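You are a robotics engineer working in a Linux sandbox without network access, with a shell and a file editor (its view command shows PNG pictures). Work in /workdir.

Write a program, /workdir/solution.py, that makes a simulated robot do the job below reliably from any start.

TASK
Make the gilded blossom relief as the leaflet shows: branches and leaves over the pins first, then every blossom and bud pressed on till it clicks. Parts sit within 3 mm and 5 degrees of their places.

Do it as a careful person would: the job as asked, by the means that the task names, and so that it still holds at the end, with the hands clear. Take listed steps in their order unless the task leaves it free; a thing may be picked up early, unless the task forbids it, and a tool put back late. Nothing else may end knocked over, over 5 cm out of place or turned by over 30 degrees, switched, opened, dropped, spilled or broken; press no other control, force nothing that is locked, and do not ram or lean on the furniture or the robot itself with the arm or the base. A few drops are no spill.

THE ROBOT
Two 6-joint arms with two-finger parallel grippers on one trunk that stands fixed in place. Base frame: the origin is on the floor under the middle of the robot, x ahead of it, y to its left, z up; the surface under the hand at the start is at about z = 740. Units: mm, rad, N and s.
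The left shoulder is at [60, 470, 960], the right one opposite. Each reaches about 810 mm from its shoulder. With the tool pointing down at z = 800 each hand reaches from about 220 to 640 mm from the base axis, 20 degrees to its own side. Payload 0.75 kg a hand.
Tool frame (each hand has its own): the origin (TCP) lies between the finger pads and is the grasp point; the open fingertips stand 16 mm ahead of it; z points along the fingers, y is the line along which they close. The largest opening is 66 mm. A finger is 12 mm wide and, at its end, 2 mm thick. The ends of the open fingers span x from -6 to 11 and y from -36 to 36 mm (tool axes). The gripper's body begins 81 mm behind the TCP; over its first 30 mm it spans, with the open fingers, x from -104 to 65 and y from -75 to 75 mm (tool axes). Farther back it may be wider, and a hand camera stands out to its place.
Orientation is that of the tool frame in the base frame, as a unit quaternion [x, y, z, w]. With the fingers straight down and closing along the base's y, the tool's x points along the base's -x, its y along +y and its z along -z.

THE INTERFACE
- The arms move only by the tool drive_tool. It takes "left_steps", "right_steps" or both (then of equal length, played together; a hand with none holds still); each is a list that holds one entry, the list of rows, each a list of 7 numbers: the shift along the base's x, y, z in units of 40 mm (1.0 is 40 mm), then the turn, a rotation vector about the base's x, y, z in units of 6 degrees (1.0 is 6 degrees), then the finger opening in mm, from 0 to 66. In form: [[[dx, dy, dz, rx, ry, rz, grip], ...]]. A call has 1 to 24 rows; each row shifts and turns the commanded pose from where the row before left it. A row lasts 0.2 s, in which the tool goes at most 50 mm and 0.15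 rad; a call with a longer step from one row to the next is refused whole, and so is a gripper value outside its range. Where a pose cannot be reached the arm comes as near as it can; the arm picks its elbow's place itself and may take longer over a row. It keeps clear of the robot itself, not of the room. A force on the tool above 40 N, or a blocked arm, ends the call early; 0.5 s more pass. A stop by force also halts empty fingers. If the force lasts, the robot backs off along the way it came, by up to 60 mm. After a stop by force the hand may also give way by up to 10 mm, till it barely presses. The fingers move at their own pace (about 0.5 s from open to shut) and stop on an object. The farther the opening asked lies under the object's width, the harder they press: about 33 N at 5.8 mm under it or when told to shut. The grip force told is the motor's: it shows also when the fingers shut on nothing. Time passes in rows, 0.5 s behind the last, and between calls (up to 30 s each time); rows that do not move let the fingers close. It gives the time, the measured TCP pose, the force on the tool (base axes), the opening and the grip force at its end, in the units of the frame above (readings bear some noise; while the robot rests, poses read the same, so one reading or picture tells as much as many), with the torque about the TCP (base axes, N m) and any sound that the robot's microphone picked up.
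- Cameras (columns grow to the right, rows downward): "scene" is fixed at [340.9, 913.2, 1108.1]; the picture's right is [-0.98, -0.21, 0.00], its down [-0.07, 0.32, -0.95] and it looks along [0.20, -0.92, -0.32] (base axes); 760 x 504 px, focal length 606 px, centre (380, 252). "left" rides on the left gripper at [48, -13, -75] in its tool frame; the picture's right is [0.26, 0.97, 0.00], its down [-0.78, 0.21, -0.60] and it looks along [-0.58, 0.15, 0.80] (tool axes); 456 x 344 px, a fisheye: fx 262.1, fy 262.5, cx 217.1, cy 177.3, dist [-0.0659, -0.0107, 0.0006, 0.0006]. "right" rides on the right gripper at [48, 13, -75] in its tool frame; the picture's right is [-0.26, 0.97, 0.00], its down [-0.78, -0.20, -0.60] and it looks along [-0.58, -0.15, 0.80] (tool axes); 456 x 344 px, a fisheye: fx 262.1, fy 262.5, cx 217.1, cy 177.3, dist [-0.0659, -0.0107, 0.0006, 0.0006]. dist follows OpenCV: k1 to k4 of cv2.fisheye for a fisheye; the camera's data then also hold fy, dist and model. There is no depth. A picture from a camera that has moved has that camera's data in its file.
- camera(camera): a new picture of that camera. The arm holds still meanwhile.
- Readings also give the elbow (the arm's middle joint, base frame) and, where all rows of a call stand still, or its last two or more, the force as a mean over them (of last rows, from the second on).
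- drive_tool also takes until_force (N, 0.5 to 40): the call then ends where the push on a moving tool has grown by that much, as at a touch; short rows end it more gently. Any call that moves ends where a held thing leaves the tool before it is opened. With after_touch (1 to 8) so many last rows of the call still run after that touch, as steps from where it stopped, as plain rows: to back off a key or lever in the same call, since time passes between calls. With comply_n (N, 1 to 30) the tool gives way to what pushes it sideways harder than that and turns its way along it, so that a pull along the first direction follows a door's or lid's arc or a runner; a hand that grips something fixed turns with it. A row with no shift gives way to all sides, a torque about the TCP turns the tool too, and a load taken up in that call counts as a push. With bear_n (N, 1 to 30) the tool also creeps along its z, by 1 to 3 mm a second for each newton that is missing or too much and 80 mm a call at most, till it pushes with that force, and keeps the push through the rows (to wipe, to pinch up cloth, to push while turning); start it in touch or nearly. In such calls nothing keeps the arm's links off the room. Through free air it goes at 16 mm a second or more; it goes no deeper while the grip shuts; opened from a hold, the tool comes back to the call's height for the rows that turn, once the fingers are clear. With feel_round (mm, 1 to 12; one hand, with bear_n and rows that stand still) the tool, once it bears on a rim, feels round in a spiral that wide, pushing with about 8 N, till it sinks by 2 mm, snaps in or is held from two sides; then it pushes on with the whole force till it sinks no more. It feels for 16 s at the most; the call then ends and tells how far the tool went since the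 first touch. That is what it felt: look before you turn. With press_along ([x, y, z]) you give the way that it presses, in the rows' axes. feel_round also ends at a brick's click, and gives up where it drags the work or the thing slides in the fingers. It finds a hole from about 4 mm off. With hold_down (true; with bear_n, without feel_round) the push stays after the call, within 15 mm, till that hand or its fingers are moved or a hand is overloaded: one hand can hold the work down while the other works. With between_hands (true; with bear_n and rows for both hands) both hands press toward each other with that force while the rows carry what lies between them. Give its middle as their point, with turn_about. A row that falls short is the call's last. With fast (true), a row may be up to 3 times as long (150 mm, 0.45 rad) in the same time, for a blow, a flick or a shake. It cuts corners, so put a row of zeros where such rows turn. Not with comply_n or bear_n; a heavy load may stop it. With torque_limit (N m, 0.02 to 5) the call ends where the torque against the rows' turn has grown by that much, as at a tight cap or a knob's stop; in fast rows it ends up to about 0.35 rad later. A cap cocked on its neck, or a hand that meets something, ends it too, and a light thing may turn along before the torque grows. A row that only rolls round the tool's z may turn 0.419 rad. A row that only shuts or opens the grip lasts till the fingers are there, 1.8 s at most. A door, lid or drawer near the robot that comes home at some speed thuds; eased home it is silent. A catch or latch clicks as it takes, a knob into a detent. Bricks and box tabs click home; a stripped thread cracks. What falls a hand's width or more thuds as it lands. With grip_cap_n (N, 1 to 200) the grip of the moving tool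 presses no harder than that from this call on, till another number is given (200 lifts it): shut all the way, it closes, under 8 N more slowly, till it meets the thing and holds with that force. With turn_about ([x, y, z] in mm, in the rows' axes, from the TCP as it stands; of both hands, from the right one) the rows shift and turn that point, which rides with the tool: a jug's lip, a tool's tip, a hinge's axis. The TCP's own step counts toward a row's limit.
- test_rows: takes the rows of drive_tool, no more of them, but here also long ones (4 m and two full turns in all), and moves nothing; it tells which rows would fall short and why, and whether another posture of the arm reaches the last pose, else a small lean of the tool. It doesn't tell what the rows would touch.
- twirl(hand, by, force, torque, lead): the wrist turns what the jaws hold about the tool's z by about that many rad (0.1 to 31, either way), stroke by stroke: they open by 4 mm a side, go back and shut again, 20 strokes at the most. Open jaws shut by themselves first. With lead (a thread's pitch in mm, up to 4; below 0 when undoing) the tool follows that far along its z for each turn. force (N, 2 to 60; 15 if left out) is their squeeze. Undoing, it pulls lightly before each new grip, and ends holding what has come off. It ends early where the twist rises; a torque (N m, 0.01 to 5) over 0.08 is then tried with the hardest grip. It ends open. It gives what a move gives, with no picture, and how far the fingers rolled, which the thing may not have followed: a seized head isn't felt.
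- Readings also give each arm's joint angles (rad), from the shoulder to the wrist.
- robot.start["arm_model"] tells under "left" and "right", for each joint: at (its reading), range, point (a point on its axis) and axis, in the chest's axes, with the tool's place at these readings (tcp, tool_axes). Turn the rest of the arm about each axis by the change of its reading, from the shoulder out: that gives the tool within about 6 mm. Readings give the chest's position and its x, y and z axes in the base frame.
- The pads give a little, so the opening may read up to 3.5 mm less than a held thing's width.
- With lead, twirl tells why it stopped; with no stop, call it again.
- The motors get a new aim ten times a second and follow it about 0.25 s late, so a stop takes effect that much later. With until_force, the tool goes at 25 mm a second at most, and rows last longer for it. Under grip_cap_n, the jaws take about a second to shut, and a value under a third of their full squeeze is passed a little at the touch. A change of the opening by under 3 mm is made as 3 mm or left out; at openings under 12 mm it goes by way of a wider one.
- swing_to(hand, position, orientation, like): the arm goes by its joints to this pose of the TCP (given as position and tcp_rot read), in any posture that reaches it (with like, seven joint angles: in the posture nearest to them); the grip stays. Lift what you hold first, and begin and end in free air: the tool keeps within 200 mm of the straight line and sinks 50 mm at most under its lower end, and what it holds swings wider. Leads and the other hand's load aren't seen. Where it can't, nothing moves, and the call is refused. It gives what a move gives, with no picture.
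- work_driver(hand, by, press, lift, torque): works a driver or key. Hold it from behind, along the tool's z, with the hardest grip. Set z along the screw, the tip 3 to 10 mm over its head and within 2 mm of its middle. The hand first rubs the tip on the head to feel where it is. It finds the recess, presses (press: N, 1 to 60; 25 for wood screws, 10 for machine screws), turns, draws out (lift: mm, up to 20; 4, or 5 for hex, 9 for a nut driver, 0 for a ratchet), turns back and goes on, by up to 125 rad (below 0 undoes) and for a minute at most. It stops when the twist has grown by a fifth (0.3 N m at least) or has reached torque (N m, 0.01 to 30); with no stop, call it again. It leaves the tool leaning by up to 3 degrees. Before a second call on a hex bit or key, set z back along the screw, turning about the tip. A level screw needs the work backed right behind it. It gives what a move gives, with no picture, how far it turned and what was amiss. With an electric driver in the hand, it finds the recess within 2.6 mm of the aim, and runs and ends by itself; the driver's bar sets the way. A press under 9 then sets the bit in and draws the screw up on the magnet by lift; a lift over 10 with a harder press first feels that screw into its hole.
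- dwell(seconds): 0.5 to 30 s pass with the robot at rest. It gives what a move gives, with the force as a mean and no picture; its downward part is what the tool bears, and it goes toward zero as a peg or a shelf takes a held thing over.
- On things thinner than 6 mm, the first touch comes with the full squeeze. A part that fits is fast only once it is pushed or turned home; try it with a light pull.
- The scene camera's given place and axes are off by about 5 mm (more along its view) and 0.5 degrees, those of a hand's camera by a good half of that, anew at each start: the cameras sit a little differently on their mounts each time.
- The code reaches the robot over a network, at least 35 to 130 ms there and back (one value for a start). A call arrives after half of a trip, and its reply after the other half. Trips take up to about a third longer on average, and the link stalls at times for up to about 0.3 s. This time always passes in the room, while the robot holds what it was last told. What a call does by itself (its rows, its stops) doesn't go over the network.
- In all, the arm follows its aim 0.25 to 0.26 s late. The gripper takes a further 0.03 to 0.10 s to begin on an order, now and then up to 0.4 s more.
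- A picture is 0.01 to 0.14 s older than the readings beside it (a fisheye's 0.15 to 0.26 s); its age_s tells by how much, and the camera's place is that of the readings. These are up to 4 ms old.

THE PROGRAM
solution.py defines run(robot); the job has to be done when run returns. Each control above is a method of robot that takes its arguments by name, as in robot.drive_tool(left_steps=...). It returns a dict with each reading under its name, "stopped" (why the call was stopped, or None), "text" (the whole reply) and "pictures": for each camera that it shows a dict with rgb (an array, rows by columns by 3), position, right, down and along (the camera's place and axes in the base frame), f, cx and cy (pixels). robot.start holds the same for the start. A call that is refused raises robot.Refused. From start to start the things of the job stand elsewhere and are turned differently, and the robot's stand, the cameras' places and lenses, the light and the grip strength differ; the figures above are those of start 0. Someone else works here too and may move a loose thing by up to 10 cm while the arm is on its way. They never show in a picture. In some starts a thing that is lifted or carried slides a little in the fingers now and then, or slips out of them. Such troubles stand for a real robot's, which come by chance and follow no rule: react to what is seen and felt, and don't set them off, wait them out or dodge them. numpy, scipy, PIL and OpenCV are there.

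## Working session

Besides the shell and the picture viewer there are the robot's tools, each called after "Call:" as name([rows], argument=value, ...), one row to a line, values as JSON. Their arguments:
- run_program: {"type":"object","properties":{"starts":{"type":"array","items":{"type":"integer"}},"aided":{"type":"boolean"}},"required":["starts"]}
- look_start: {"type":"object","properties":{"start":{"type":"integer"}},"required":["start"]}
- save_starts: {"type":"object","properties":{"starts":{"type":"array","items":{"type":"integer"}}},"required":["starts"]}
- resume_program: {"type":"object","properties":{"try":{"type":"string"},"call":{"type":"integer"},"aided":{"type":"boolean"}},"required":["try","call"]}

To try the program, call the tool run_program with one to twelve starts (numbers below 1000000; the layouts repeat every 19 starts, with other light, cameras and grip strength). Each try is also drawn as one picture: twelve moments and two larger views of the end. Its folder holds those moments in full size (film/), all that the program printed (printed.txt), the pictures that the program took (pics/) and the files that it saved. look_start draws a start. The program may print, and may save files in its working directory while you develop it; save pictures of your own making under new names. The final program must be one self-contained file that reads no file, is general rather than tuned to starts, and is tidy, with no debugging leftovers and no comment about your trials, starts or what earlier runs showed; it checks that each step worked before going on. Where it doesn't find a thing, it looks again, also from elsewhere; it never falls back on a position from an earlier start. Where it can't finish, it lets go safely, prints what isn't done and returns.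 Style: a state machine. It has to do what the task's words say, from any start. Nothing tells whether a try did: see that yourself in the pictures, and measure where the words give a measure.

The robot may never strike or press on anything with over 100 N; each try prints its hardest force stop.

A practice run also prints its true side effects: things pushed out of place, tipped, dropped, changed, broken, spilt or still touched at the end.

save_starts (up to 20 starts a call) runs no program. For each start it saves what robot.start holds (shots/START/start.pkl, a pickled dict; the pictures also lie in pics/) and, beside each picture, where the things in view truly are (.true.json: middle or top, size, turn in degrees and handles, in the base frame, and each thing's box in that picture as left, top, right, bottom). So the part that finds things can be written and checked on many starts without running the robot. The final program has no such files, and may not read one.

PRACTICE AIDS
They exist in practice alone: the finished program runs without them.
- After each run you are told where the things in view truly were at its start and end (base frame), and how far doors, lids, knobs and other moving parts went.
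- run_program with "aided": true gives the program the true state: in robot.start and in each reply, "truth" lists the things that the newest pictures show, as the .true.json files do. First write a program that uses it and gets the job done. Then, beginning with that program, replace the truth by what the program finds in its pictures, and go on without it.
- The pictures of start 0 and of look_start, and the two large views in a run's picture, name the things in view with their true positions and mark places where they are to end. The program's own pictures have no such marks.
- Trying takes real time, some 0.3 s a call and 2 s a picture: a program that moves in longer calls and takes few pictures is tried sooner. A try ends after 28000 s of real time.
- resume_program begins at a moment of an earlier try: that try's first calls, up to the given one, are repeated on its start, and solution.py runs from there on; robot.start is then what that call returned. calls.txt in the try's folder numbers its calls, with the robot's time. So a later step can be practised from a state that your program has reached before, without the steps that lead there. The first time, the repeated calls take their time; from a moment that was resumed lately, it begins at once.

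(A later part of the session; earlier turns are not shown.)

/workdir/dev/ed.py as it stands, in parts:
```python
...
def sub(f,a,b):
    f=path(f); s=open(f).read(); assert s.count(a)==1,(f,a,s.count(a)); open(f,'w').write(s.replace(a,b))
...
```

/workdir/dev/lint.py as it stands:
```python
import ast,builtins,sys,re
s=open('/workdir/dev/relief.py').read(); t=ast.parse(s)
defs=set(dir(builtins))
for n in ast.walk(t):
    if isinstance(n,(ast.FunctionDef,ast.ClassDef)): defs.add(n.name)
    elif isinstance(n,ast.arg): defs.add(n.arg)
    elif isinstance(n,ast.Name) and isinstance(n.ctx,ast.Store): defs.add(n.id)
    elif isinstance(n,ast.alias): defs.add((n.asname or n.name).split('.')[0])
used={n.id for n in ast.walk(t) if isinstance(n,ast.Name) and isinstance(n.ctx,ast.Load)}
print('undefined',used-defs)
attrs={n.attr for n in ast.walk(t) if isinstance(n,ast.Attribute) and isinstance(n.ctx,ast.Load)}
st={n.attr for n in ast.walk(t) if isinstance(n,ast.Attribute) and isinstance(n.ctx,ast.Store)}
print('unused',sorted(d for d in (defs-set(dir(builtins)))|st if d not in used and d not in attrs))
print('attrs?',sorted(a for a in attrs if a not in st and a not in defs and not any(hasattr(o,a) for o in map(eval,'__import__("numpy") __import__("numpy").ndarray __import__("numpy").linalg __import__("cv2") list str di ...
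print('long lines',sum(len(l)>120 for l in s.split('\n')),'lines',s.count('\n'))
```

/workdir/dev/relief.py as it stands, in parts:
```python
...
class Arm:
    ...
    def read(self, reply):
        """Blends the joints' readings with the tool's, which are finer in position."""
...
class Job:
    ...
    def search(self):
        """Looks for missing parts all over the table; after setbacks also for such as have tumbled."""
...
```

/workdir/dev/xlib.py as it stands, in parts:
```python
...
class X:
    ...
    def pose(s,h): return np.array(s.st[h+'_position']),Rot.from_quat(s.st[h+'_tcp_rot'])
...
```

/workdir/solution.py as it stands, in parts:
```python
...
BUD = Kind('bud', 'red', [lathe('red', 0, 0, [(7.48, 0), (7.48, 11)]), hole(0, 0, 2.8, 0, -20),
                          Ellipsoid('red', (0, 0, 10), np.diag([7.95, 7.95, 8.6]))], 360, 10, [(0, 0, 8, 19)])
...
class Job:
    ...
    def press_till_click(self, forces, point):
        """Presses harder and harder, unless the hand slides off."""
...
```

```bash
cd /workdir/dev; cat > z9.py <<'E'
import sys,glob,re,collections
c=collections.defaultdict(collections.Counter); ph=[]; fails=[]
for d in sorted(glob.glob('/workdir/runs/0[3-9]*/trace.txt')):
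    if int(d.split('/')[-2][:3])<int(sys.argv[1]): continue
    L=open(d).read().split('\n'); kind=None; state=None
    for i,l in enumerate(L):
        if l[:1].isupper(): state=l.split()[0]
        if l.startswith('PICK'):
            w=l.split(); kind=w[5]; m=re.search(r'tilt (\d+)',l); tilt=int(m[1])
        ps=re.findall(r'P(\d+)(\[[^\]]*\])?(\[[^\]]*\])?(!?)',l) if l.startswith('    ') else []
        if ps and state=='FASTEN':
            last=ps[-1]; key=(kind,tilt>5)
            c[key][last[0]+(last[3] or 'x')]+=1
            if not last[3]: fails.append((d.split('/')[-2][:12],kind,tilt,' '.join('P%s%s'%p[:2] for p in ps),next(x for x in L[i+1:] if x[:1].isupper()).split()[0]))
        if l.startswith('PRESS_HOME'):
            seg=[]
            for x in L[i+1:]:
                if x.startswith(('CHOOSE','REOPEN','PRESS_HOME')): seg.append(x.split()[0]); break
                if 'snap' in x: seg.append('snap')
                if re.search(r'P\d+\[',x): seg.append(re.findall(r'P\d+\[[^\]]*\]!?',x)[-1])
            ph.append((d.split('/')[-2][:12],kind,tilt,*seg))
for k,v in sorted(c.items()): print(k,sorted(v.items(),key=lambda t:(t[0][-1],int(t[0][:-1]))))
for p in fails: print(*p)
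for p in ph: print('PH',*p)
E
python3 z9.py 40 | cut -c1-220
```

```text
('bud', False) [('7!', 37), ('12!', 16), ('22!', 1), ('12x', 2), ('27x', 4)]
('bud', True) [('7!', 12), ('12!', 17), ('17!', 4), ('22!', 1), ('17x', 2), ('22x', 9), ('27x', 4)]
('pink', False) [('7!', 39), ('12!', 24)]
('pink', True) [('7!', 40), ('12!', 46), ('17!', 10)]
('white', False) [('7!', 31), ('12!', 37)]
('white', True) [('7!', 37), ('12!', 49), ('17!', 6)]
048_start223 bud 18 P7[-2.0 0.3 30.6] P12[-2.4 0.5 30.5] P17[-3.9 0.9 28.9] P22[-7.7 1.4 23.9] WITHDRAW
048_start273 bud 18 P7[-0.6 -0.2 30.0] P12[-1.6 -0.3 29.0] P17[-2.5 -0.5 28.5] P22[-5.0 -0.5 26.2] WITHDRAW
048_start273 bud 18 P7[-2.0 0.9 30.7] P12[-1.9 0.8 30.2] P17[-2.0 0.7 30.2] P22[-2.3 0.7 29.9] P27[-2.6 0.6 29.8] CHECK
048_start274 bud 25 P7[-0.7 0.4 30.4] P12[-1.5 0.4 29.8] P17[-4.0 0.6 29.0] WITHDRAW
048_start295 bud 0 P7[-0.5 0.0 29.6] P12[-0.6 0.1 29.0] P17[-0.5 -0.0 29.1] P22[-0.5 -0.0 29.0] P27[-0.6 -0.1 29.0] CHECK
048_start295 bud 18 P7[-0.6 -0.2 30.2] P12[-1.3 -0.1 29.3] P17[-2.5 0.0 28.6] P22[-4.6 -0.0 26.3] WITHDRAW
048_start295 bud 18 P7[-0.7 0.2 30.7] P12[-0.9 0.2 30.5] P17[-1.0 0.2 30.3] P22[-1.2 0.1 30.3] P27[-1.4 0.0 30.2] CHECK
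048_start328 bud 0 P7[1.3 -1.2 27.9] P12[1.3 -1.4 27.8] P17[1.3 -1.4 27.8] P22[1.3 -1.5 27.8] P27[1.3 -1.5 27.8] CHECK
048_start76 bud 0 P7[-0.2 0.2 31.1] P12[-0.1 0.3 30.2] P17[-0.1 0.1 29.6] P22[-0.4 -0.1 28.9] P27[-2.5 0.1 25.3] CHECK
048_start78 bud 25 P7[-0.7 -0.6 30.7] P12[-2.0 -0.8 30.0] P17[-3.5 -1.0 29.3] P22[-7.1 -1.6 27.0] WITHDRAW
057_start78 bud 25 P7[-2.3 -0.2 30.1] P12[-2.6 -0.3 30.2] P17[-4.6 -0.3 29.4] WITHDRAW
058_start404 bud 0 P7[-0.4 -0.0 28.9] P12[-0.4 -0.1 28.9] P17[-0.3 -0.2 28.9] P22[-0.4 -0.2 28.9] P27[-0.3 -0.4 28.9] CHECK
058_start78 bud 25 P7[-0.9 0.0 30.7] P12[-1.9 0.0 30.2] P17[-3.3 -0.1 29.6] P22[-5.5 -0.2 28.2] WITHDRAW
058_start78 bud 25 P7[-1.4 0.3 30.4] P12[-1.6 0.6 30.6] P17[-1.8 0.7 30.5] P22[-4.6 0.6 29.9] WITHDRAW
058_start78 bud 25 P7[0.7 -1.1 28.9] P12[0.7 -1.2 28.8] P17[0.3 -1.1 28.6] P22[-0.3 -0.9 28.6] P27[-1.3 -0.7 28.1] CHECK
059_start421 bud 25 P7[-0.9 0.4 30.8] P12[-1.8 0.9 29.7] P17[-2.1 1.1 29.6] P22[-8.6 2.3 23.9] WITHDRAW
059_start78 bud 0 P7[-1.2 -0.7 30.3] P12[-4.8 -1.1 26.2] WITHDRAW
059_start78 bud 0 P7[-4.0 -1.7 27.5] P12[-4.9 -1.4 24.7] WITHDRAW
059_start78 bud 25 P7[-0.1 -0.7 29.1] P12[-0.4 -0.8 28.7] P17[-0.8 -0.9 28.5] P22[-4.8 -1.1 25.0] WITHDRAW
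059_start78 bud 25 P7[-2.1 0.5 30.6] P12[-2.6 0.4 30.3] P17[-3.1 0.4 30.2] P22[-3.6 0.2 30.2] P27[-5.6 0.1 29.8] WITHDRAW
064_start427 bud 18 P7[-0.9 -0.1 30.4] P12[-1.8 -0.5 30.1] P17[-2.3 -0.8 30.0] P22[-4.2 -1.0 29.2] WITHDRAW
PH 048_start273 bud 18 snap P8[4 3 12]! CHOOSE
PH 048_start295 bud 0 snap P8[3 3 14]! CHOOSE
PH 048_start295 bud 18 snap CHOOSE
PH 048_start328 bud 0 snap P8[-1 -1 16]! CHOOSE
PH 048_start76 bud 0 snap CHOOSE
PH 058_start404 bud 10 P25[-3 -1 31] PRESS_HOME
PH 058_start404 bud 10 P25[3 4 35] PRESS_HOME
PH 058_start404 bud 10 P25[0 1 34] PRESS_HOME
PH 058_start404 bud 10 P25[6 14 25] PRESS_HOME
PH 058_start404 bud 10 P25[2 1 34] PRESS_HOME
PH 058_start404 bud 10 P25[-0 -0 33] PRESS_HOME
PH 058_start404 bud 10 P25[7 6 32] PRESS_HOME
PH 058_start404 bud 10 P25[1 1 28] PRESS_HOME
PH 058_start404 bud 10 P25[2 6 32] PRESS_HOME
PH 058_start404 bud 10 P25[6 12 23] PRESS_HOME
PH 058_start404 bud 10 P25[-0 -1 32] PRESS_HOME
PH 058_start404 bud 10 P25[1 -0 29] PRESS_HOME
PH 058_start404 bud 10 P25[1 1 33]
PH 058_start418 bud 18 P25[7 10 32] PRESS_HOME
PH 058_start418 bud 18 P25[1 2 32] PRESS_HOME
PH 058_start418 bud 18 P25[0 2 32] PRESS_HOME
PH 058_start418 bud 18 P25[-0 4 31] PRESS_HOME
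PH 058_start418 bud 18 P25[4 11 29] PRESS_HOME
PH 058_start418 bud 18 P25[0 2 32] PRESS_HOME
PH 058_start418 bud 18 P25[3 5 34] PRESS_HOME
PH 058_start418 bud 18 P25[-1 -3 32] PRESS_HOME
PH 058_start418 bud 18 P25[6 17 29] PRESS_HOME
PH 058_start418 bud 18 P25[7 14 25] PRESS_HOME
PH 058_start418 bud 18 P25[3 7 34] PRESS_HOME
PH 058_start418 bud 18 P25[3 4 33] PRESS_HOME
PH 058_start418 bud 18 P25[-0 1 33]
PH 058_start421 bud 25 P25[4 -0 23] PRESS_HOME
PH 058_start421 bud 25 P25[3 -2 30] PRESS_HOME
PH 058_start421 bud 25 P25[4 1 31] PRESS_HOME
PH 058_start421 bud 25 P22[2 -4 25] PRESS_HOME
PH 058_start421 bud 25 P25[7 5 26] PRESS_HOME
PH 058_start421 bud 25 P25[8 5 33] PRESS_HOME
PH 058_start421 bud 25 P25[10 6 29] PRESS_HOME
PH 058_start421 bud 25 P25[6 3 30] PRESS_HOME
PH 058_start421 bud 25 P25[8 7 28] PRESS_HOME
PH 058_start421 bud 25 P22[12 10 22] PRESS_HOME
PH 058_start421 bud 25 P25[4 0 28] PRESS_HOME
PH 058_start421 bud 25 P25[4 1 32] PRESS_HOME
PH 058_start421 bud 25 P25[6 0 34]
PH 058_start78 bud 25 snap P8[-6 -7 15]! CHOOSE
PH 058_start78 bud 25 P25[-0 2 31] PRESS_HOME
PH 058_start78 bud 25 P25[-2 -1 34] PRESS_HOME
PH 058_start78 bud 25 P25[-4 -3 30] PRESS_HOME
PH 058_start78 bud 25 P22[12 23 24] PRESS_HOME
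PH 058_start78 bud 25 P25[1 7 24] PRESS_HOME
PH 058_start78 bud 25 P25[0 2 31] PRESS_HOME
PH 058_start78 bud 25 P25[8 10 34] PRESS_HOME
PH 058_start78 bud 25 P25[-0 3 38] PRESS_HOME
PH 058_start78 bud 25 P25[3 12 28] PRESS_HOME
PH 058_start78 bud 25 P25[0 4 23] PRESS_HOME
PH 058_start78 bud 25 P25[0 4 32] PRESS_HOME
PH 058_start78 bud 25 P25[1 6 35] PRESS_HOME
PH 058_start78 bud 25 P25[4 6 33]
```

```bash
cd /workdir && cmp solution.py dev/solution_065.py && echo same && wc -l solution.py && cd dev && python3 lint.py; grep -n "def fasten" -A60 src/g_job*
```

```text
same
2287 solution.py
undefined set()
unused ['_', '__str__']
attrs? ['Refused', 'as_matrix', 'as_rotvec', 'default_rng', 'drive_tool', 'from_matrix', 'from_quat', 'uniform']
long lines 0 lines 2287
532:    def fasten(self):
533-        """Sees that the part sits square on its pins, presses it on if it clicks, and lets go."""
534-        arm, kind, place = self.arm, self.hold.kind, self.errand.place
535-        if not arm.clicked:
536-            view = self.look()
537-            if not (self.scene.fit_held(view, self.hold) and self.find_panel(view)):
538-                return self.withdraw
539-            error = inv(self.seat) @ self.held_now()
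540-            if (norm(error[:2, 3]) > 3 or error[2, 3] > (5 if kind in CLICKING else 3) or lean_of(error) > 6 * DEG
541-                    or (abs(yaw_of(error)) > 3 * DEG and kind is not BUD)):
542-                return self.withdraw
543-        if kind in CLICKING:
544-            self.press_till_click((7, 12, 17, 22, 27), self.hold.pose[:3, 3])
545-            if not arm.clicked and norm(self.off_seat()) > 3:
546-                return self.withdraw
547-        place.filled = self.seat
548-        self.let_go()
549-        return self.check
550-
551-    def withdraw(self):
552-        """Lifts a part that has missed its pins, for another try."""
553-        self.lift_off()
554-        self.misses += 1
555-        return self.setback(self.align if self.misses < 6 else self.set_down)
556-
557-    def check(self):
558-        """Sees whether the part that was let go sits in its place, and whether it has been heard to click."""
559-        arm, place = self.arm, self.errand.place
560-        arm.set_grip(OPEN)
561-        view = self.look()
562-        self.find_panel(view)
563-        seated = self.scene.check_place(view, place)
564-        if not seated:
565-            view = self.look_at(apply(self.scene.panel, place.pose[:3, 3]), 110, roll=.4)
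566-            self.find_panel(view)
567-            seated = self.scene.check_place(view, place)
568-        place.clicked, arm.clicked = place.clicked or (arm.clicked and place.kind in CLICKING), False
569-        if place.clicked or (seated and place.kind not in CLICKING):
570-            self.setbacks = 0
571-            return self.choose
572-        place.presses += 1
573-        return self.press_home if seated and place.presses % 4 else self.reopen
574-
575-    def press_home(self):
576-        """Presses a blossom that hasn't clicked in the fingers with the shut fingertips."""
577-        arm, place = self.arm, self.errand.place
578-        top = apply(self.panel @ place.filled, [0, 0, place.kind.discs[0, 3]])
579-        tools = [Grip(top, arm.bearing(top), tilt, top[2] - 5 * np.sin(tilt), 0).tool for tilt in TILTS[:4]]
580-        tool = next((tool for tool in tools if arm.reaches(tool)), tools[-1])
581-        arm.grip = 0
582-        self.travel(shift(0, 0, 30) @ tool)
583-        self.find_panel(self.look())
584-        tool = shift(apply(self.panel @ place.filled, [0, 0, place.kind.discs[0, 3]]) - top) @ tool
585-        if self.settle(shift(0, 0, 8) @ tool, 1.5) and self.settle(shift(0, 0, 2.5) @ tool, .7):
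586-            arm.nudge(arm.miss(shift(0, 0, -1) @ tool), free=False)
587-            self.press_till_click((8, 16, 22, 28, 33, 37), TIP)
588-        self.rise(CLEAR + 10)
589-        return self.check
590-
591-    def reopen(self):
592-        """A part that doesn't sit right counts as loose again."""
```

```bash
cd /workdir/dev && sed -n 1,531p src/g_job.py
```

```text
# ---------------------------------------------------------------- the job

WORK_POSE = 360, -32, -np.pi / 2  # x, y and yaw of the panel at which the arms reach all its pins
CLEAR = 68.  # the height over the table at which the hand travels
MOST_SETBACKS, MOST_ERRANDS = 20, 150
ROSETTE_FLATS = 33.3
STRIDE, GIVE = 15., .3  # in sliding the panel: the hand's step, and its rise for each N that bears on it too hard
SWEEPS = [(-.8, 0), (-1.8, 0), (-1.2, .9), (-1.2, -.9), (-2.6, 0)]  # where tries at a pin begin: outward, across
STEPS = [BRANCHES, [LEAF], [WHITE, PINK, BUD]]
FIRST_VIEWS = [(370, 300), (560, 300), (480, 480), (340, 110)]  # for the left arm; mirrored for the right
MORE_VIEWS = [(660, 200), (640, 420), (330, 480), (480, 200), (600, 40), (260, 250), (450, 600), (440, 370)]


class Dropped(Exception):
    """The part has left the fingers."""


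class Job:
    """A state machine: each method from `calibrate` on is a state and returns the next one."""

    def __init__(self, robot):
        self.robot, self.arms = robot, [Arm(robot, side) for side in ('left', 'right')]
        self.scene = Scene(self.arms)
        self.planner = Planner(self.scene, self.arms)
        self.arm = self.errand = self.stroke = self.hold = None
        self.home = None     # where the panel lay at first
        self.panel = None    # the panel's pose as the working hand saw it last
        self.seat = None     # the held part's goal in the panel's axes
        self.lost = None     # the kind of part to hunt for, and where it was last
        self.stuck = None    # a part that can't be gripped where it lies
        self.turned = None   # a place whose part sits askew
        self.trouble = None  # why the job has to be given up
        self.pushed = False  # whether the panel has been pushed back
        self.step = 0        # of the leaflet
        self.setbacks = 0    # since a part was last fitted
        self.misses = 0      # of the held part's pins
        self.errands = 0

    def run(self):
        state = self.calibrate
        while state:
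            try:
                state = state()
            except Dropped:
                state = self.recover
            except self.robot.Refused:
                state = self.report if self.trouble else self.set_down if self.hold else self.finish
                self.trouble = 'the robot refused a move'

    def setback(self, state):
        self.setbacks += 1
        return state

    def lose(self, kind, pose):
        self.lost = kind.upright, pose[:2, 3]
        return self.setback(self.hunt)

    def giving_up(self):
        if not self.trouble and (self.setbacks > MOST_SETBACKS or self.errands > MOST_ERRANDS):
            self.trouble = 'too many tries went wrong'
        return bool(self.trouble)

    # -------- moving and looking

    def use(self, arm):
        """Makes an arm the working one, with the other out of its way."""
        for other in self.arms:
            if other is not arm:
                self.park(other)
        self.arm = arm

    def park(self, arm):
        if not arm.parked:
            self.arm, point = arm, (300, 560 * arm.sign, 960)
            self.travel(frame(pointing(arm.bearing(point), 0), point))
            arm.parked = True

    def check_hold(self):
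        if self.hold and self.arm.opening < 3:
            raise Dropped

    def extremes(self):
        """The points of the hand and of what it holds that may come lowest, in the tool's axes."""
        held = [] if self.hold is None else [apply(self.hold.pose, self.hold.kind.skin)]
        return np.vstack([TIP, HAND_BODY] + held)

    def rise(self, height):
        """Goes straight up till the hand and what it holds are that high over the table."""
        tool = self.arm.tool()
        missing = self.scene.table + height - apply(tool, self.extremes())[:, 2].min()
        if missing > 5:
            self.arm.move([shift(0, 0, missing) @ tool])
            self.check_hold()

    def travel(self, goal):
        self.rise(CLEAR)
        self.arm.move(self.arm.route(goal, self.extremes()))
        self.check_hold()

    def settle(self, goal, tolerance, point=TIP, askew=.03):
        """Brings a point of the tool onto its goal, in free air; tells whether it came near."""
        for _ in range(4):
            miss, turn = self.arm.miss(goal, point), norm(logm(goal[:3, :3].T @ self.arm.tool()[:3, :3]))
            if norm(miss) > 12 or turn > askew:
                self.arm.move([goal], 12)
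            elif norm(miss * (1, 1, .5)) > tolerance:
                self.arm.nudge(miss, point)
            self.check_hold()
            if self.arm.halted:
                return False
            if self.arm.force[2] > 12:
                self.arm.press(0)
                break
        return norm(self.arm.miss(goal, point)) < tolerance + 3

    def look(self):
        return self.scene.view(self.arm, self.arm.photograph())

    def look_at(self, target, distance, swing=0., roll=0., least_tilt=0.):
        """Looks with the tool pointing at a target, leaning no more than the reach needs."""
        arm, target = self.arm, np.array([*target[:2], self.scene.table + 10])
        for tilt in np.arange(least_tilt, .9, .03):
            turn = pointing(arm.bearing(target) + swing, tilt) @ rz(roll)
            tool = frame(turn, target - distance * turn[:, 2])
            if arm.stretch(tool) < REACH - 10:
                break
        if self.hold is None:
            arm.grip = OPEN
        self.travel(tool)
        return self.look()

    def nearer_arm(self, point):
        return min(self.arms, key=lambda arm: arm.distance(point) - (80 if arm is self.arm else 0))

    def find_panel(self, view=None):
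        """Tells whether a view shows the panel; if it doesn't, finds it from higher up and from other sides."""
        targets = [self.scene.panel[:2, 3]] * 2 + [(450, 0), (560, 0), (380, 120), (380, -120)]
        for number, target in enumerate([None] + targets if view else targets):
            if target is not None:
                view = self.look_at(target, 260, roll=.5 * (number % 3 - 1))
            if self.scene.find_panel(view, self.in_hand()):
                self.panel = view.panel
                return target is None
        self.trouble = 'the panel is not to be found'
        return False

    def in_hand(self):
        return [] if self.hold is None else [(self.errand.kind.solids, self.arm.fingers @ self.hold.pose)]

    def missing(self):
        """The kinds of which fewer parts are known than there are open places."""
        return [kind for kind in KINDS if sum(part.kind.upright is kind for part in self.scene.parts)
                < sum(place.kind is kind and place.filled is None for place in self.scene.places)]

    def survey(self, target, distance, roll=0.):
        view = self.look_at(target, distance, roll=roll)
        self.scene.find_panel(view, anywhere=False)
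        return view

    def look_round(self, target, distance, tilt):
        """Views of a point from two sides, taken as they are asked for."""
        arm, *tools = self.planner.viewpoints(target, distance, tilt, self.arm, self.setbacks)
        for tool in tools:
            self.use(arm)
            arm.grip = OPEN
            self.travel(tool)
            view = self.look()
            self.scene.find_panel(view, anywhere=False)
            yield view

    def follow_up(self, view, kind, target):
        """Goes near to what looks most like a kind in a view, any way up; tells whether that is one."""
        tried, (distance, half) = [], (200, 40) if kind in BRANCHES else (175, 25)
        for match in self.scene.find_fallen([view], kind, target, 200):
            point = apply(match.pose, [0, 0, kind.level])
            if match.score > .4 and len(tried) < 2 and all(norm(point - other) > 25 for other in tried):
                tried.append(point)
                for best in self.scene.find_fallen(list(self.look_round(point, distance, .35)), kind, point, half)[:1]:
                    if best.score > .62:
                        self.scene.add_fallen(kind, best.pose)
                        return True
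        return False

    # -------- gripping, and getting a part onto its pins

    def gripping_pose(self):
        """The tool's pose for the errand's grip on its part, if the arm can take it."""
        arm, part, grip = self.errand.arm, self.errand.part, self.errand.grip
        return self.planner.best_turn(arm, part.kind, grip.tool, grip, part.pose, self.planner.columns(part))[1]

    def grip_flats(self, tool):
        """A rosette gripped over its corners twists in the fingers, so the hand turns till it closes on two flats."""
        arm, part, grip = self.arm, self.errand.part, self.errand.grip
        columns = self.planner.columns(part)
        ways = [[part.pose @ frame(rz(turn * sense)) @ inv(part.pose) @ tool for turn in (15 * DEG, 30 * DEG)]
                for sense in (1, -1)]
        for turned in min(ways, key=lambda way: self.planner.cost(arm, way[-1], grip, columns)):
            if arm.opening < ROSETTE_FLATS + .8 or self.planner.cost(arm, turned, grip, columns) > TIGHT:
                break
            arm.set_grip(grip.opening)
            self.settle(shift(0, 0, 7) @ turned, 2)
            self.settle(turned, 1)
            arm.set_grip(0)

    def outward(self):
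        """Level axes at the hand: away from the shoulder, and across."""
        return rz(self.arm.bearing(self.arm.tool()[:3, 3]))

    def held_at(self, height, out=0., across=0.):
        """The tool's pose with the part's underside over its seat, that high over the table."""
        offset = self.outward() @ [out, across, height - self.seat[2, 3]]
        return shift(offset) @ self.panel @ self.seat @ inv(self.hold.pose)

    def held_now(self):
        """The held part's pose in the panel's axes."""
        return inv(self.panel) @ self.arm.tool() @ self.hold.pose

    def height(self):
        return self.held_now()[2, 3]

    def off_seat(self):
        """How far the held part is from over its seat: outward and across."""
        return (self.outward().T @ self.panel[:3, :3] @ (self.held_now() - self.seat)[:3, 3])[:2]

    def step_to(self, *where):
        point = self.hold.pose[:3, 3]
        self.arm.nudge(self.arm.miss(self.held_at(*where), point), point, free=False)
        self.check_hold()

    def descend(self, height, out=0., across=0.):
        """Lets the part down in short steps till it is at the height or rests on something; tells which."""
        forces = []
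        while self.height() > height + .7 and len(forces) < 9:
            before = self.height()
            self.step_to(max(before - 2.5, height - .5), out, across)
            forces.append(self.arm.force[2])
            if before - self.height() < 1.3 and forces[-1] > min(*forces, 3) + 2.5:
                break
        return self.height() < height + 1

    def pass_ledge(self, ledge, out, across):
        """Lets the part down inward of its seat; if it comes to rest on the ledge, sweeps it outward till it drops."""
        if self.descend(ledge - 3.7, out, across):
            return True
        for _ in range(7):
            out = max(self.off_seat()[0] + 1, out + .4)
            self.step_to(self.height() - (.6 if self.arm.force[2] > 7 else 1.5), out, across)
            if self.height() < ledge - 2.7 or self.off_seat()[0] > 2.3:
                break
        return self.height() < ledge - 2.7

    def press_till_click(self, forces, point):
        """Presses harder and harder, unless the hand slides off."""
        start = apply(self.arm.tool(), point)
        for force in forces:
            if self.arm.clicked or norm((apply(self.arm.tool(), point) - start) * (1, 1, .4)) > 3.5:
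                break
            self.arm.press(force, point)
        self.arm.press(0)

    def lift_off(self):
        self.arm.press(0)
        self.rise(PIN_TOP + 12)

    def let_go(self, back_off=0):
        self.arm.press(0)
        self.hold = None
        self.arm.set_grip(self.errand.grip.width + 12)
        if back_off:
            self.arm.move([self.arm.tool() @ shift(0, 0, -back_off)], 12)
        self.rise(CLEAR)

    # -------- the states

    def calibrate(self):
        """Each hand looks at the panel from several sides, which tells the arm's errors; then both seek the parts."""
        for arm in self.arms:
            self.use(arm)
            self.find_panel()
            if self.trouble:
                return self.finish
            for distance, swing, roll, tilt in ((140, -.4, 0, .2), (130, .5, -.3, 0), (130, 0, .6, .5)):
                middle = self.scene.panel[:2, 3]
                self.find_panel(self.look_at(middle, distance, swing * arm.sign, roll * arm.sign, tilt))
        self.scene.settle_waists()
        for arm, (x, y) in product(self.arms[::-1], FIRST_VIEWS):
            self.use(arm)
            self.scene.find_parts(self.survey((x, y * arm.sign), 200), (x, y * arm.sign))
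        return self.search if self.missing() else self.plan_pull

    def search(self):
        """Looks for missing parts all over the table; after setbacks also for such as have tumbled."""
        roll = .6 * ((self.setbacks + 1) % 3 - 1)
        sides = self.arms[::-1] if self.missing()[0] in CLICKING else self.arms
        for arm, (x, y) in product(sides, MORE_VIEWS + FIRST_VIEWS):
            if not self.missing():
                break
            self.use(arm)
            target = x, y * arm.sign
            view = self.survey(target, 170, roll)
            lookalikes = BRANCHES if self.missing()[0] in BRANCHES else []
            self.scene.find_parts(view, target, list(dict.fromkeys(lookalikes + self.missing())))
            if self.setbacks > 1:
                for kind in self.missing():
                    self.follow_up(view, kind, target)
        if self.missing():
            self.setbacks += 2
        return self.plan_pull

    def hunt(self):
        """Looks for a part that fell or was moved, round about where it was last."""
        kind, last = self.lost
        for off in (0, 0), *CIRCLE[4::8] * 160:
            target = np.r_[np.clip(last + off, (250, -600), (780, 600)), self.scene.table + 10]
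            if any(self.follow_up(view, kind, target) for view in self.look_round(target, 290, .1)):
                return self.plan_pull
        return self.search if self.missing() else self.plan_pull

    def plan_pull(self):
        """Sets fallen parts upright, and draws the panel within reach once nothing lies in its way."""
        if self.giving_up():
            return self.choose
        self.errand = self.planner.righting(self.setbacks)
        if self.errand:
            return self.pick
        goal, begun = flat(*WORK_POSE[:2], self.scene.table, WORK_POSE[2]), self.seat is not None
        if distance_left(self.scene.panel, goal) < (40 if begun and self.setbacks < 3 else 20):
            return self.choose
        self.stroke = self.planner.pull(goal)
        if self.stroke is None:
            return self.choose
        way = self.stroke.poses + way_between(self.stroke.poses[-1], goal)
        in_the_way, self.errand = self.planner.clearing(way, self.setbacks)
        if self.errand:
            return self.pick
        return self.setback(self.choose) if in_the_way else self.slide

    def slide(self):
        """Pulls or pushes the panel by one stroke and sees where it has got to."""
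        stroke, scene = self.stroke, self.scene
        arm, before = stroke.arm, stroke.poses[0]
        after = self.plan_pull if stroke.pinched else self.plan_push
        self.use(arm)
        arm.grip = OPEN
        view = None if stroke.pinched else self.look_at(before[:2, 3], 160)
        self.travel(shift(0, 0, CLEAR) @ before @ stroke.tool)
        if not self.find_panel(view or self.look()) or distance_left(self.panel, before) > 12:
            return self.setback(after)
        if self.home is None:
            self.home = scene.panel
        tool, arm.grip = self.panel @ stroke.tool, stroke.opening
        if not (self.settle(shift(0, 0, 22) @ tool, 2) and self.settle(tool, 1.5)):
            return self.setback(after)
        arm.set_grip(0)
        move = stroke.move * (1 + stroke.gap / norm(stroke.move))
        for share in [*np.linspace(0, 1, int(norm(move) / STRIDE) + 2)[1:], 1]:
            miss = arm.miss(shift(move * share) @ tool)
            slipped = not 3 < arm.opening < 10 if stroke.pinched else miss[2] < -6
            if arm.halted or slipped or norm(miss) > 50:
                break
            if not stroke.pinched:  # bearing down on the panel's edge would lock it on the table
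                miss[2] = max(miss[2], GIVE * (arm.force[2] - 12), 0)
            arm.nudge(miss * min(1, 25 / norm(miss)), free=False)
        arm.press(0)
        gone = -arm.miss(tool) - (move - stroke.move)
        if stroke.pinched:
            arm.set_grip(stroke.opening)
        else:
            arm.nudge(-4 * move / norm(move))
        scene.loosen_panel(8, .08, slid(before, stroke.handle, gone)[-1])
        self.rise(CLEAR + 20)
        self.find_panel(self.look_at(scene.panel[:2, 3], 160))
        scene.carry_along(before)
        return after if distance_left(scene.panel, stroke.poses[-1]) < norm(move) / 2 else self.setback(after)

    def choose(self):
        """Picks the next errand of the leaflet's current step."""
        if self.giving_up():
            return self.put_back
        waiting = [[place for place in self.scene.places if place.kind is kind and place.filled is None]
                   for kind in STEPS[self.step]]
        if not any(waiting):
            return self.inspect
        for places in filter(None, waiting):
            self.errand = self.planner.fitting(places, self.setbacks)
            if self.errand:
                return self.pick
        self.use(self.nearer_arm(self.scene.panel[:3, 3]))
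        self.find_panel()
        if self.missing():
            return self.setback(self.search)
        stuck = [part for part in self.scene.parts if part.kind.upright in STEPS[self.step]]
        self.stuck = stuck[self.setbacks % len(stuck)]
        return self.drag

    def drag(self):
        """Draws a part that can't be gripped out of its corner, or nearer to the arm, and looks for it anew."""
        part = self.stuck
        way = self.planner.dragging(part)
        far = min(arm.distance(part.pose[:2, 3]) for arm in self.arms) > FAR_REACH
        if far and part.kind.upright is LEAF and (way is None or self.setbacks > 1):
            return self.plan_rake
        if way:
            arm, start, end = way
            self.use(arm)
            arm.grip = OPEN
            self.travel(stand_off(arm, part.pose @ start, CLEAR))
            if self.scene.refit(self.look(), part, .5):
                tool, arm.grip = part.pose @ start, 0
                if self.settle(stand_off(arm, tool, 14), 2.5) and self.settle(shift(0, 0, 3) @ tool, .8):
                    arm.move([shift(0, 0, -5) @ part.pose @ pose for pose in way_between(start, end)], 2, free=False)
        self.scene.parts.remove(part)
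        return self.lose(part.kind, part.pose)

    def plan_rake(self):
        """A rosette beyond the fingers' reach is raked in with a branch, which comes off its pins for that."""
        scene = self.scene
        for place in scene.places:
            if place.kind is RAKE and place.filled is not None:
                scene.parts.append(Part(RAKE, scene.panel @ place.filled, True))
                place.filled = None
        branch = next((part for part in scene.parts if part.kind is RAKE), None)
        self.errand = branch and self.planner.raking(branch, self.stuck, self.setbacks)
        return self.pick if self.errand else self.setback(self.plan_pull)

    def rake(self):
        """Lays the branch's free end behind the far part and draws that in."""
        arm, grip, part = self.arm, self.errand.grip, self.errand.far_part
        way = self.planner.sweep(arm, grip, part, self.planner.columns(part), self.setbacks)[1]
        tools = [pose @ grip.raking @ inv(self.hold.pose) for pose in way]
        self.travel(shift(0, 0, CLEAR) @ tools[0])
        if self.settle(shift(0, 0, 18) @ tools[0], 2.5):
            arm.move(tools, 5, free=False)
            part.pose, part.known = way[-1] @ shift(-RAKE_GAP, 0, 0) @ inv(way[0]) @ part.pose, False
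        return self.setback(self.set_down)

    def pick(self):
        """Comes down to the errand's part in two stages, and finds it anew at each."""
        arm, part = self.errand.arm, self.errand.part
        self.errands += 1
        self.use(arm)
        for height, opening in (CLEAR, OPEN), (27, self.errand.grip.opening + 2):
            tool = self.gripping_pose()
            if tool is None:
                return self.setback(self.plan_pull)
            arm.grip = opening
            if height == CLEAR:
                self.travel(stand_off(arm, tool, height))
            elif not self.settle(stand_off(arm, tool, height), 2.5):
                return self.setback(self.plan_pull)
            if not self.scene.refit(self.look(), part, .55 if part.known else .75):
                self.scene.parts.remove(part)
                return self.lose(part.kind, part.pose)
        return self.grasp

    def grasp(self):
        """Shuts the fingers on the part and sees by their opening that they have it."""
        errand, tool = self.errand, self.gripping_pose()
        arm, part, grip = errand.arm, errand.part, errand.grip
        arm.grip = grip.opening
        if tool is None or not (self.settle(shift(0, 0, 9) @ tool, 2.5) and self.settle(tool, 1)):
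            return self.setback(self.plan_pull)
        arm.set_grip(0)
        self.scene.parts.remove(part)
        if part.kind is LEAF:
            self.grip_flats(tool)
        if not -7 < arm.opening - grip.width < 5 or arm.opening < 3:
            arm.set_grip(grip.opening)
            return self.lose(part.kind, part.pose)
        self.hold, self.misses = errand.take(), 0
        return self.carry if errand.place else self.rake if errand.far_part else self.set_down

    def carry(self):
        """Brings the part over its place, turned so that the hand has most room."""
        arm, place = self.arm, self.errand.place
        self.panel = self.scene.panel
        tool = self.planner.best_turn(arm, place.kind, inv(self.hold.pose), self.errand.grip, self.panel @ place.pose,
                                      self.planner.columns(place))[1]
        if tool is None or self.giving_up():
            return self.setback(self.set_down)
        self.seat = inv(self.panel) @ tool @ self.hold.pose
        self.travel(self.held_at(CLEAR))
        return self.align

    def align(self):
        """Sees the part and the panel in one picture, and comes down to just over the pins."""
        while True:
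            planned, view = self.held_at(CLEAR), self.look()
            if not self.scene.fit_held(view, self.hold):
                return self.setback(self.set_down)
            if not self.find_panel(view):
                return self.setback(self.carry)
            change = untwist(inv(planned) @ self.held_at(CLEAR))
            if norm(change[:3]) > .12 or norm(change[3:]) > 10:
                return self.setback(self.carry)
            if self.height() < PIN_TOP + 14 and norm(change[:3]) < .04:
                unsure = self.hold.kind is BUD or (self.hold.kind in CLICKING and self.misses)
                return self.gauge if unsure and not self.hold.gauged else self.insert
            if not self.settle(self.held_at(PIN_TOP + 9), 1.5, self.hold.pose[:3, 3], .012):
                return self.setback(self.carry)

    def gauge(self):
        """Rests the socket's rim on the pin, which tells how deep the part really sits in the fingers."""
        self.settle(self.held_at(PIN_TOP + 4, 0, 4.7), 1, self.hold.pose[:3, 3])
        if not self.descend(PIN_TOP - 5, 0, 4.7):
            self.hold.gauge(inv(self.arm.fingers)[:3, 3], np.clip(self.height() - PIN_TOP, -4, 4))
        self.lift_off()
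        return self.insert

    def insert(self):
        """Threads the part onto its pins."""
        kind, point = self.hold.kind, self.hold.pose[:3, 3]
        out, across = SWEEPS[self.misses % len(SWEEPS)]
        if kind in CLICKING:
            out -= .6
        self.arm.clicked = False
        self.settle(self.held_at(PIN_TOP + 6, out, across), 1.5, point, .012)
        self.settle(self.held_at(PIN_TOP + 3, out, across), .6, point)
        self.scene.loosen_panel(1, .005)
        if not (self.pass_ledge(PIN_TOP, out, across) or self.arm.clicked):
            return self.withdraw
        if kind in CLICKING:
            self.descend(SHOULDER + 2.5)
        elif self.pass_ledge(SHOULDER, out - .3, across):
            self.descend(FACE)
        else:
            return self.withdraw
        return self.fasten
```

```bash
cd /workdir/dev && sed -n 591,900p src/g_job.py; cat ed.py; cat build.py
```

```text
    def reopen(self):
        """A part that doesn't sit right counts as loose again."""
        place = self.errand.place
        place.filled = None
        self.step = min(self.step, next(n for n, kinds in enumerate(STEPS) if place.kind in kinds))
        return self.lose(place.kind, self.scene.panel @ place.pose)

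    def set_down(self):
        """Puts the held part on the table and sees how it lies."""
        errand, arm, scene = self.errand, self.arm, self.scene
        self.travel(shift(0, 0, CLEAR) @ self.planner.landing(errand, self.hold)[0])
        scene.fit_held(self.look(), self.hold)
        tool, *swivel = self.planner.landing(errand, self.hold)
        self.travel(shift(0, 0, CLEAR) @ tool)
        self.settle(shift(0, 0, 8) @ tool, 2.5)
        for height in (3, -1.5):
            arm.nudge(arm.miss(shift(0, 0, height) @ tool), free=False)
        if swivel:
            arm.move(swivel, 8, free=False)
        self.check_hold()
        self.let_go(back_off=25)
        part, arm.grip = Part(errand.kind, errand.spot, True), OPEN
        if errand.part.kind in KINDS:
            self.travel(stand_off(arm, tool, CLEAR))
            if scene.refit(self.look(), part, .7):
                scene.parts.append(part)
                return self.plan_pull
        return self.lose(part.kind, part.pose)

    def recover(self):
        """A part has slipped out of the fingers."""
        self.hold = None
        self.scene.loosen_panel(1, .005)
        return self.lose(self.errand.kind, self.arm.tool())

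    def inspect(self):
        """After each step and at the end, sees that all that has been fitted and could have shifted sits right."""
        scene = self.scene
        unseen = [place for place in scene.places
                  if place.filled is not None and (place.kind in PETALLED or not scene.fast(place))]
        for u in (-70, 70):
            view = self.look_at(apply(scene.panel, [u, 0, 0]), 150)
            if self.find_panel(view):
                unseen = [place for place in unseen if not scene.check_place(view, place)]
        for place in unseen:
            view = self.look_at(apply(scene.panel, place.pose[:3, 3]), 110, roll=-.4)
            if not ((self.find_panel(view) and scene.check_place(view, place)) or scene.fast(place)):
                self.errand = Errand(self.arm, Part(place.kind, scene.panel @ place.filled), None, place)
                return self.check
        for place in scene.places:
            if abs(place.askew) > 3 * DEG and place.twists < 6 and not self.trouble:
                self.turned = place
                return self.straighten
        unfilled = {place.kind for place in scene.places if place.filled is None}
        self.step = next((step for step, kinds in enumerate(STEPS) if unfilled & set(kinds)), None)
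        return self.choose if self.step is not None else self.finish if self.pushed else self.put_back

    def straighten(self):
        """Grips a rosette or blossom that has got turned on its pin, and turns it back while bearing lightly on it."""
        place = self.turned

        def seen_askew():
            view = self.look()
            return self.find_panel(view) and self.scene.check_place(view, place) and abs(place.askew) > 1.5 * DEG

        place.twists += 1
        way = self.planner.turning(place)
        if way is None:
            return self.inspect
        arm, grip, tool = way
        self.use(arm)
        arm.grip = grip.opening
        self.travel(stand_off(arm, self.scene.panel @ place.filled @ tool, 45))
        if seen_askew():
            tool = self.panel @ place.filled @ tool
            if self.settle(shift(0, 0, 25) @ tool, 2) and self.settle(shift(0, 0, 1) @ tool, 1):
                for _ in range(3):
                    pin = self.panel @ place.pose
                    arm.set_grip(0)
                    arm.move([pin @ flat(0, 0, -1, -place.askew) @ inv(pin) @ arm.tool()], 5, free=False)
                    arm.press(0)
                    arm.set_grip(grip.opening)
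                    if not seen_askew():
                        break
        self.rise(CLEAR)
        return self.inspect

    def put_back(self):
        self.setbacks = 0
        return self.plan_push

    def plan_push(self):
        """Pushes the panel back to where it lay."""
        if self.home is not None and self.setbacks <= 6 and distance_left(self.scene.panel, self.home) > 20:
            self.stroke = self.planner.push(self.home)
            if self.stroke and not self.planner.clearing(self.stroke.poses, 0)[0]:
                return self.slide
        self.pushed = True
        return self.finish if self.trouble else self.inspect

    def finish(self):
        """Takes both hands clear."""
        for arm in self.arms:
            self.park(arm)
        return self.report

    def report(self):
        faults = []
        for place in self.scene.places:
            if place.filled is None or (place.kind in CLICKING and not place.clicked):
                faults.append('the %s is not fitted' % place)
            elif abs(place.askew) > 5 * DEG:
                faults.append('the %s sits askew' % place)
        if self.home is not None and distance_left(self.scene.panel, self.home) > 45:
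            faults.append('the panel is not back where it lay')
        print('Not done: %s.' % '; '.join(filter(None, [self.trouble] + faults)) if faults else 'The relief is made.')


def run(robot):
    Job(robot).run()
def path(f): return '/workdir/dev/src/'+f+('' if f.endswith('.py') else '.py')
def sub(f,a,b):
    f=path(f); s=open(f).read(); assert s.count(a)==1,(f,a,s.count(a)); open(f,'w').write(s.replace(a,b))
def between(f,a,b,new):
    """replace from marker a up to (not including) marker b"""
    f=path(f); s=open(f).read(); assert s.count(a)==1,(f,a,s.count(a)); i=s.index(a); j=s.index(b,i+1) if b else len(s); open(f,'w').write(s[:i]+new+s[j:])
import glob,sys
s=''.join(open(f).read() for f in sorted(glob.glob('/workdir/dev/src/*.py')))
open('/workdir/dev/relief.py','w').write(s)
if len(sys.argv)>1: open('/workdir/solution.py','w').write(s)
```

```bash
cd /workdir && cmp solution.py dev/solution_065.py && echo same; cd dev && diff -r src src_065 && echo src_same; grep -n "def press" -A32 src/d_arm.py; cat sol_trace.py | head -70
```

```text
same
src_same
157:    def press(self, force, point=TIP):
158-        """Winds the joints up so that a point of the tool pushes straight down; a force of 0 unwinds them."""
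159-        windup = -force * self.shifts(point)[2] / STIFFNESS
160-        sag, slack = self.springs(self.angles)
161-        aim = self.angles + sag + windup + np.clip(windup, -slack, slack)
162-        self.drive([(self.aim + aim) / 2, aim])
163-
164-    def set_grip(self, opening):
165-        self.grip = min(opening, OPEN)
166-        self.drive([])
167-
168-    def miss(self, goal, point=TIP):
169-        return apply(goal, point) - apply(self.tool(), point)
170-
171-    def route(self, goal, points):
172-        """Poses on the joints' straight way to a goal, lifted so that the given points of the tool don't dip."""
173-        start, end = self.angles, self.angles_for(goal)
174-        tools = [self.tool(angles) for angles in np.linspace(start, end, int(abs(end - start).max() / .08) + 2)]
175-        lows = np.array([apply(tool, points)[:, 2].min() for tool in tools])
176-        lifts = np.maximum(np.linspace(lows[0], lows[-1], len(lows)) - lows, 0)
177-        return [shift(0, 0, lift) @ tool for lift, tool in zip(lifts, tools)][1:]
178-
179-    def find_fingers(self, picture):
180-        """Learns how the camera sits on the hand. A fit that has caught on a finger's hollow shows by its roll."""
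181-        wedges, doubt, fits = finger_solids(self.opening)[:2], spread([.007] * 3, [3] * 3), []
182-        for offset in product((0, -6, 6), repeat=3):
183-            match = picture.match(wedges, inv(self.mount) @ shift(*offset), doubt, widest=16)
184-            error = untwist(self.mount @ match.pose)
185-            fits.append((match.score - 6 * abs(error[2]), error))
186-        self.finger_fits.append(max(fits, key=first)[1])
187-        self.fingers = inv(self.mount) @ twist(np.median(self.finger_fits, 0))
188-
189-    def photograph(self):
import sys; sys.path.insert(0,'/workdir/dev')
from tracer import run
```

```bash
cd /workdir/dev && python3 - <<'EOF'
from ed import *
sub('g_job', """            self.press_till_click((7, 12, 17, 22, 27), self.hold.pose[:3, 3])
""", """            forces = (7, 12) if kind is BUD else (7, 12, 17, 22, 27)  # a round bud soon slides in the fingers
            self.press_till_click(forces, self.hold.pose[:3, 3])
""")
sub('g_job', """Presses a blossom that hasn't clicked in the fingers with the shut fingertips.""", """Presses a blossom or bud that hasn't clicked in the fingers with the shut fingertips.""")
EOF
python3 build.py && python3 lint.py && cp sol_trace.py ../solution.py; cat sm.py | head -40
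```

```text
undefined set()
unused ['_', '__str__']
attrs? ['Refused', 'as_matrix', 'as_rotvec', 'default_rng', 'drive_tool', 'from_matrix', 'from_quat', 'uniform']
long lines 0 lines 2288
import sys,glob,re,collections
for d in sorted(glob.glob('/workdir/runs/%s*'%sys.argv[1]),key=lambda d:(d[:18],int(d.split('start')[1]))):
    L=open(d+'/trace.txt').read().split('\n'); c=collections.Counter(); kind=None; ev=[]
    for l in L:
        w=l.split(' ')
        if l[:1].isupper():
            c[w[0]]+=1
            if w[0]=='PICK': kind=w[5][:2]
            if w[0] not in 'CALIBRATE PLAN_PULL CHOOSE PICK CARRY ALIGN INSERT FASTEN CHECK GAUGE SLIDE INSPECT PUT_BACK PLAN_PUSH FINISH SET_DOWN'.split(): ev.append('%s:%s%s'%(w[0][:4].lower(),kind,w[1] if w[0]!='WITHDRAW' else ''))
        if 'refit False' in l: ev.append('refit-'+kind)
        if 'settle failed' in l: ev.append('settle')
        if 'held' in l and '*' in l: c['slid']+=1
        if ' check ' in l and 'False' in l: c['badcheck']+=1
    out=[]
    for e in ev:
        if out and out[-1][0]==e: out[-1][1]+=1
        else: out.append([e,1])
    print(d.split('/')[-1],'picks',c['PICK'],'down',c['SET_DOWN'],'slides',c['SLIDE'],'slid',c['slid'],'badcheck',c['badcheck'],' '.join(e+('*%d'%n if n>1 else '') for e,n in out)[:600])
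```

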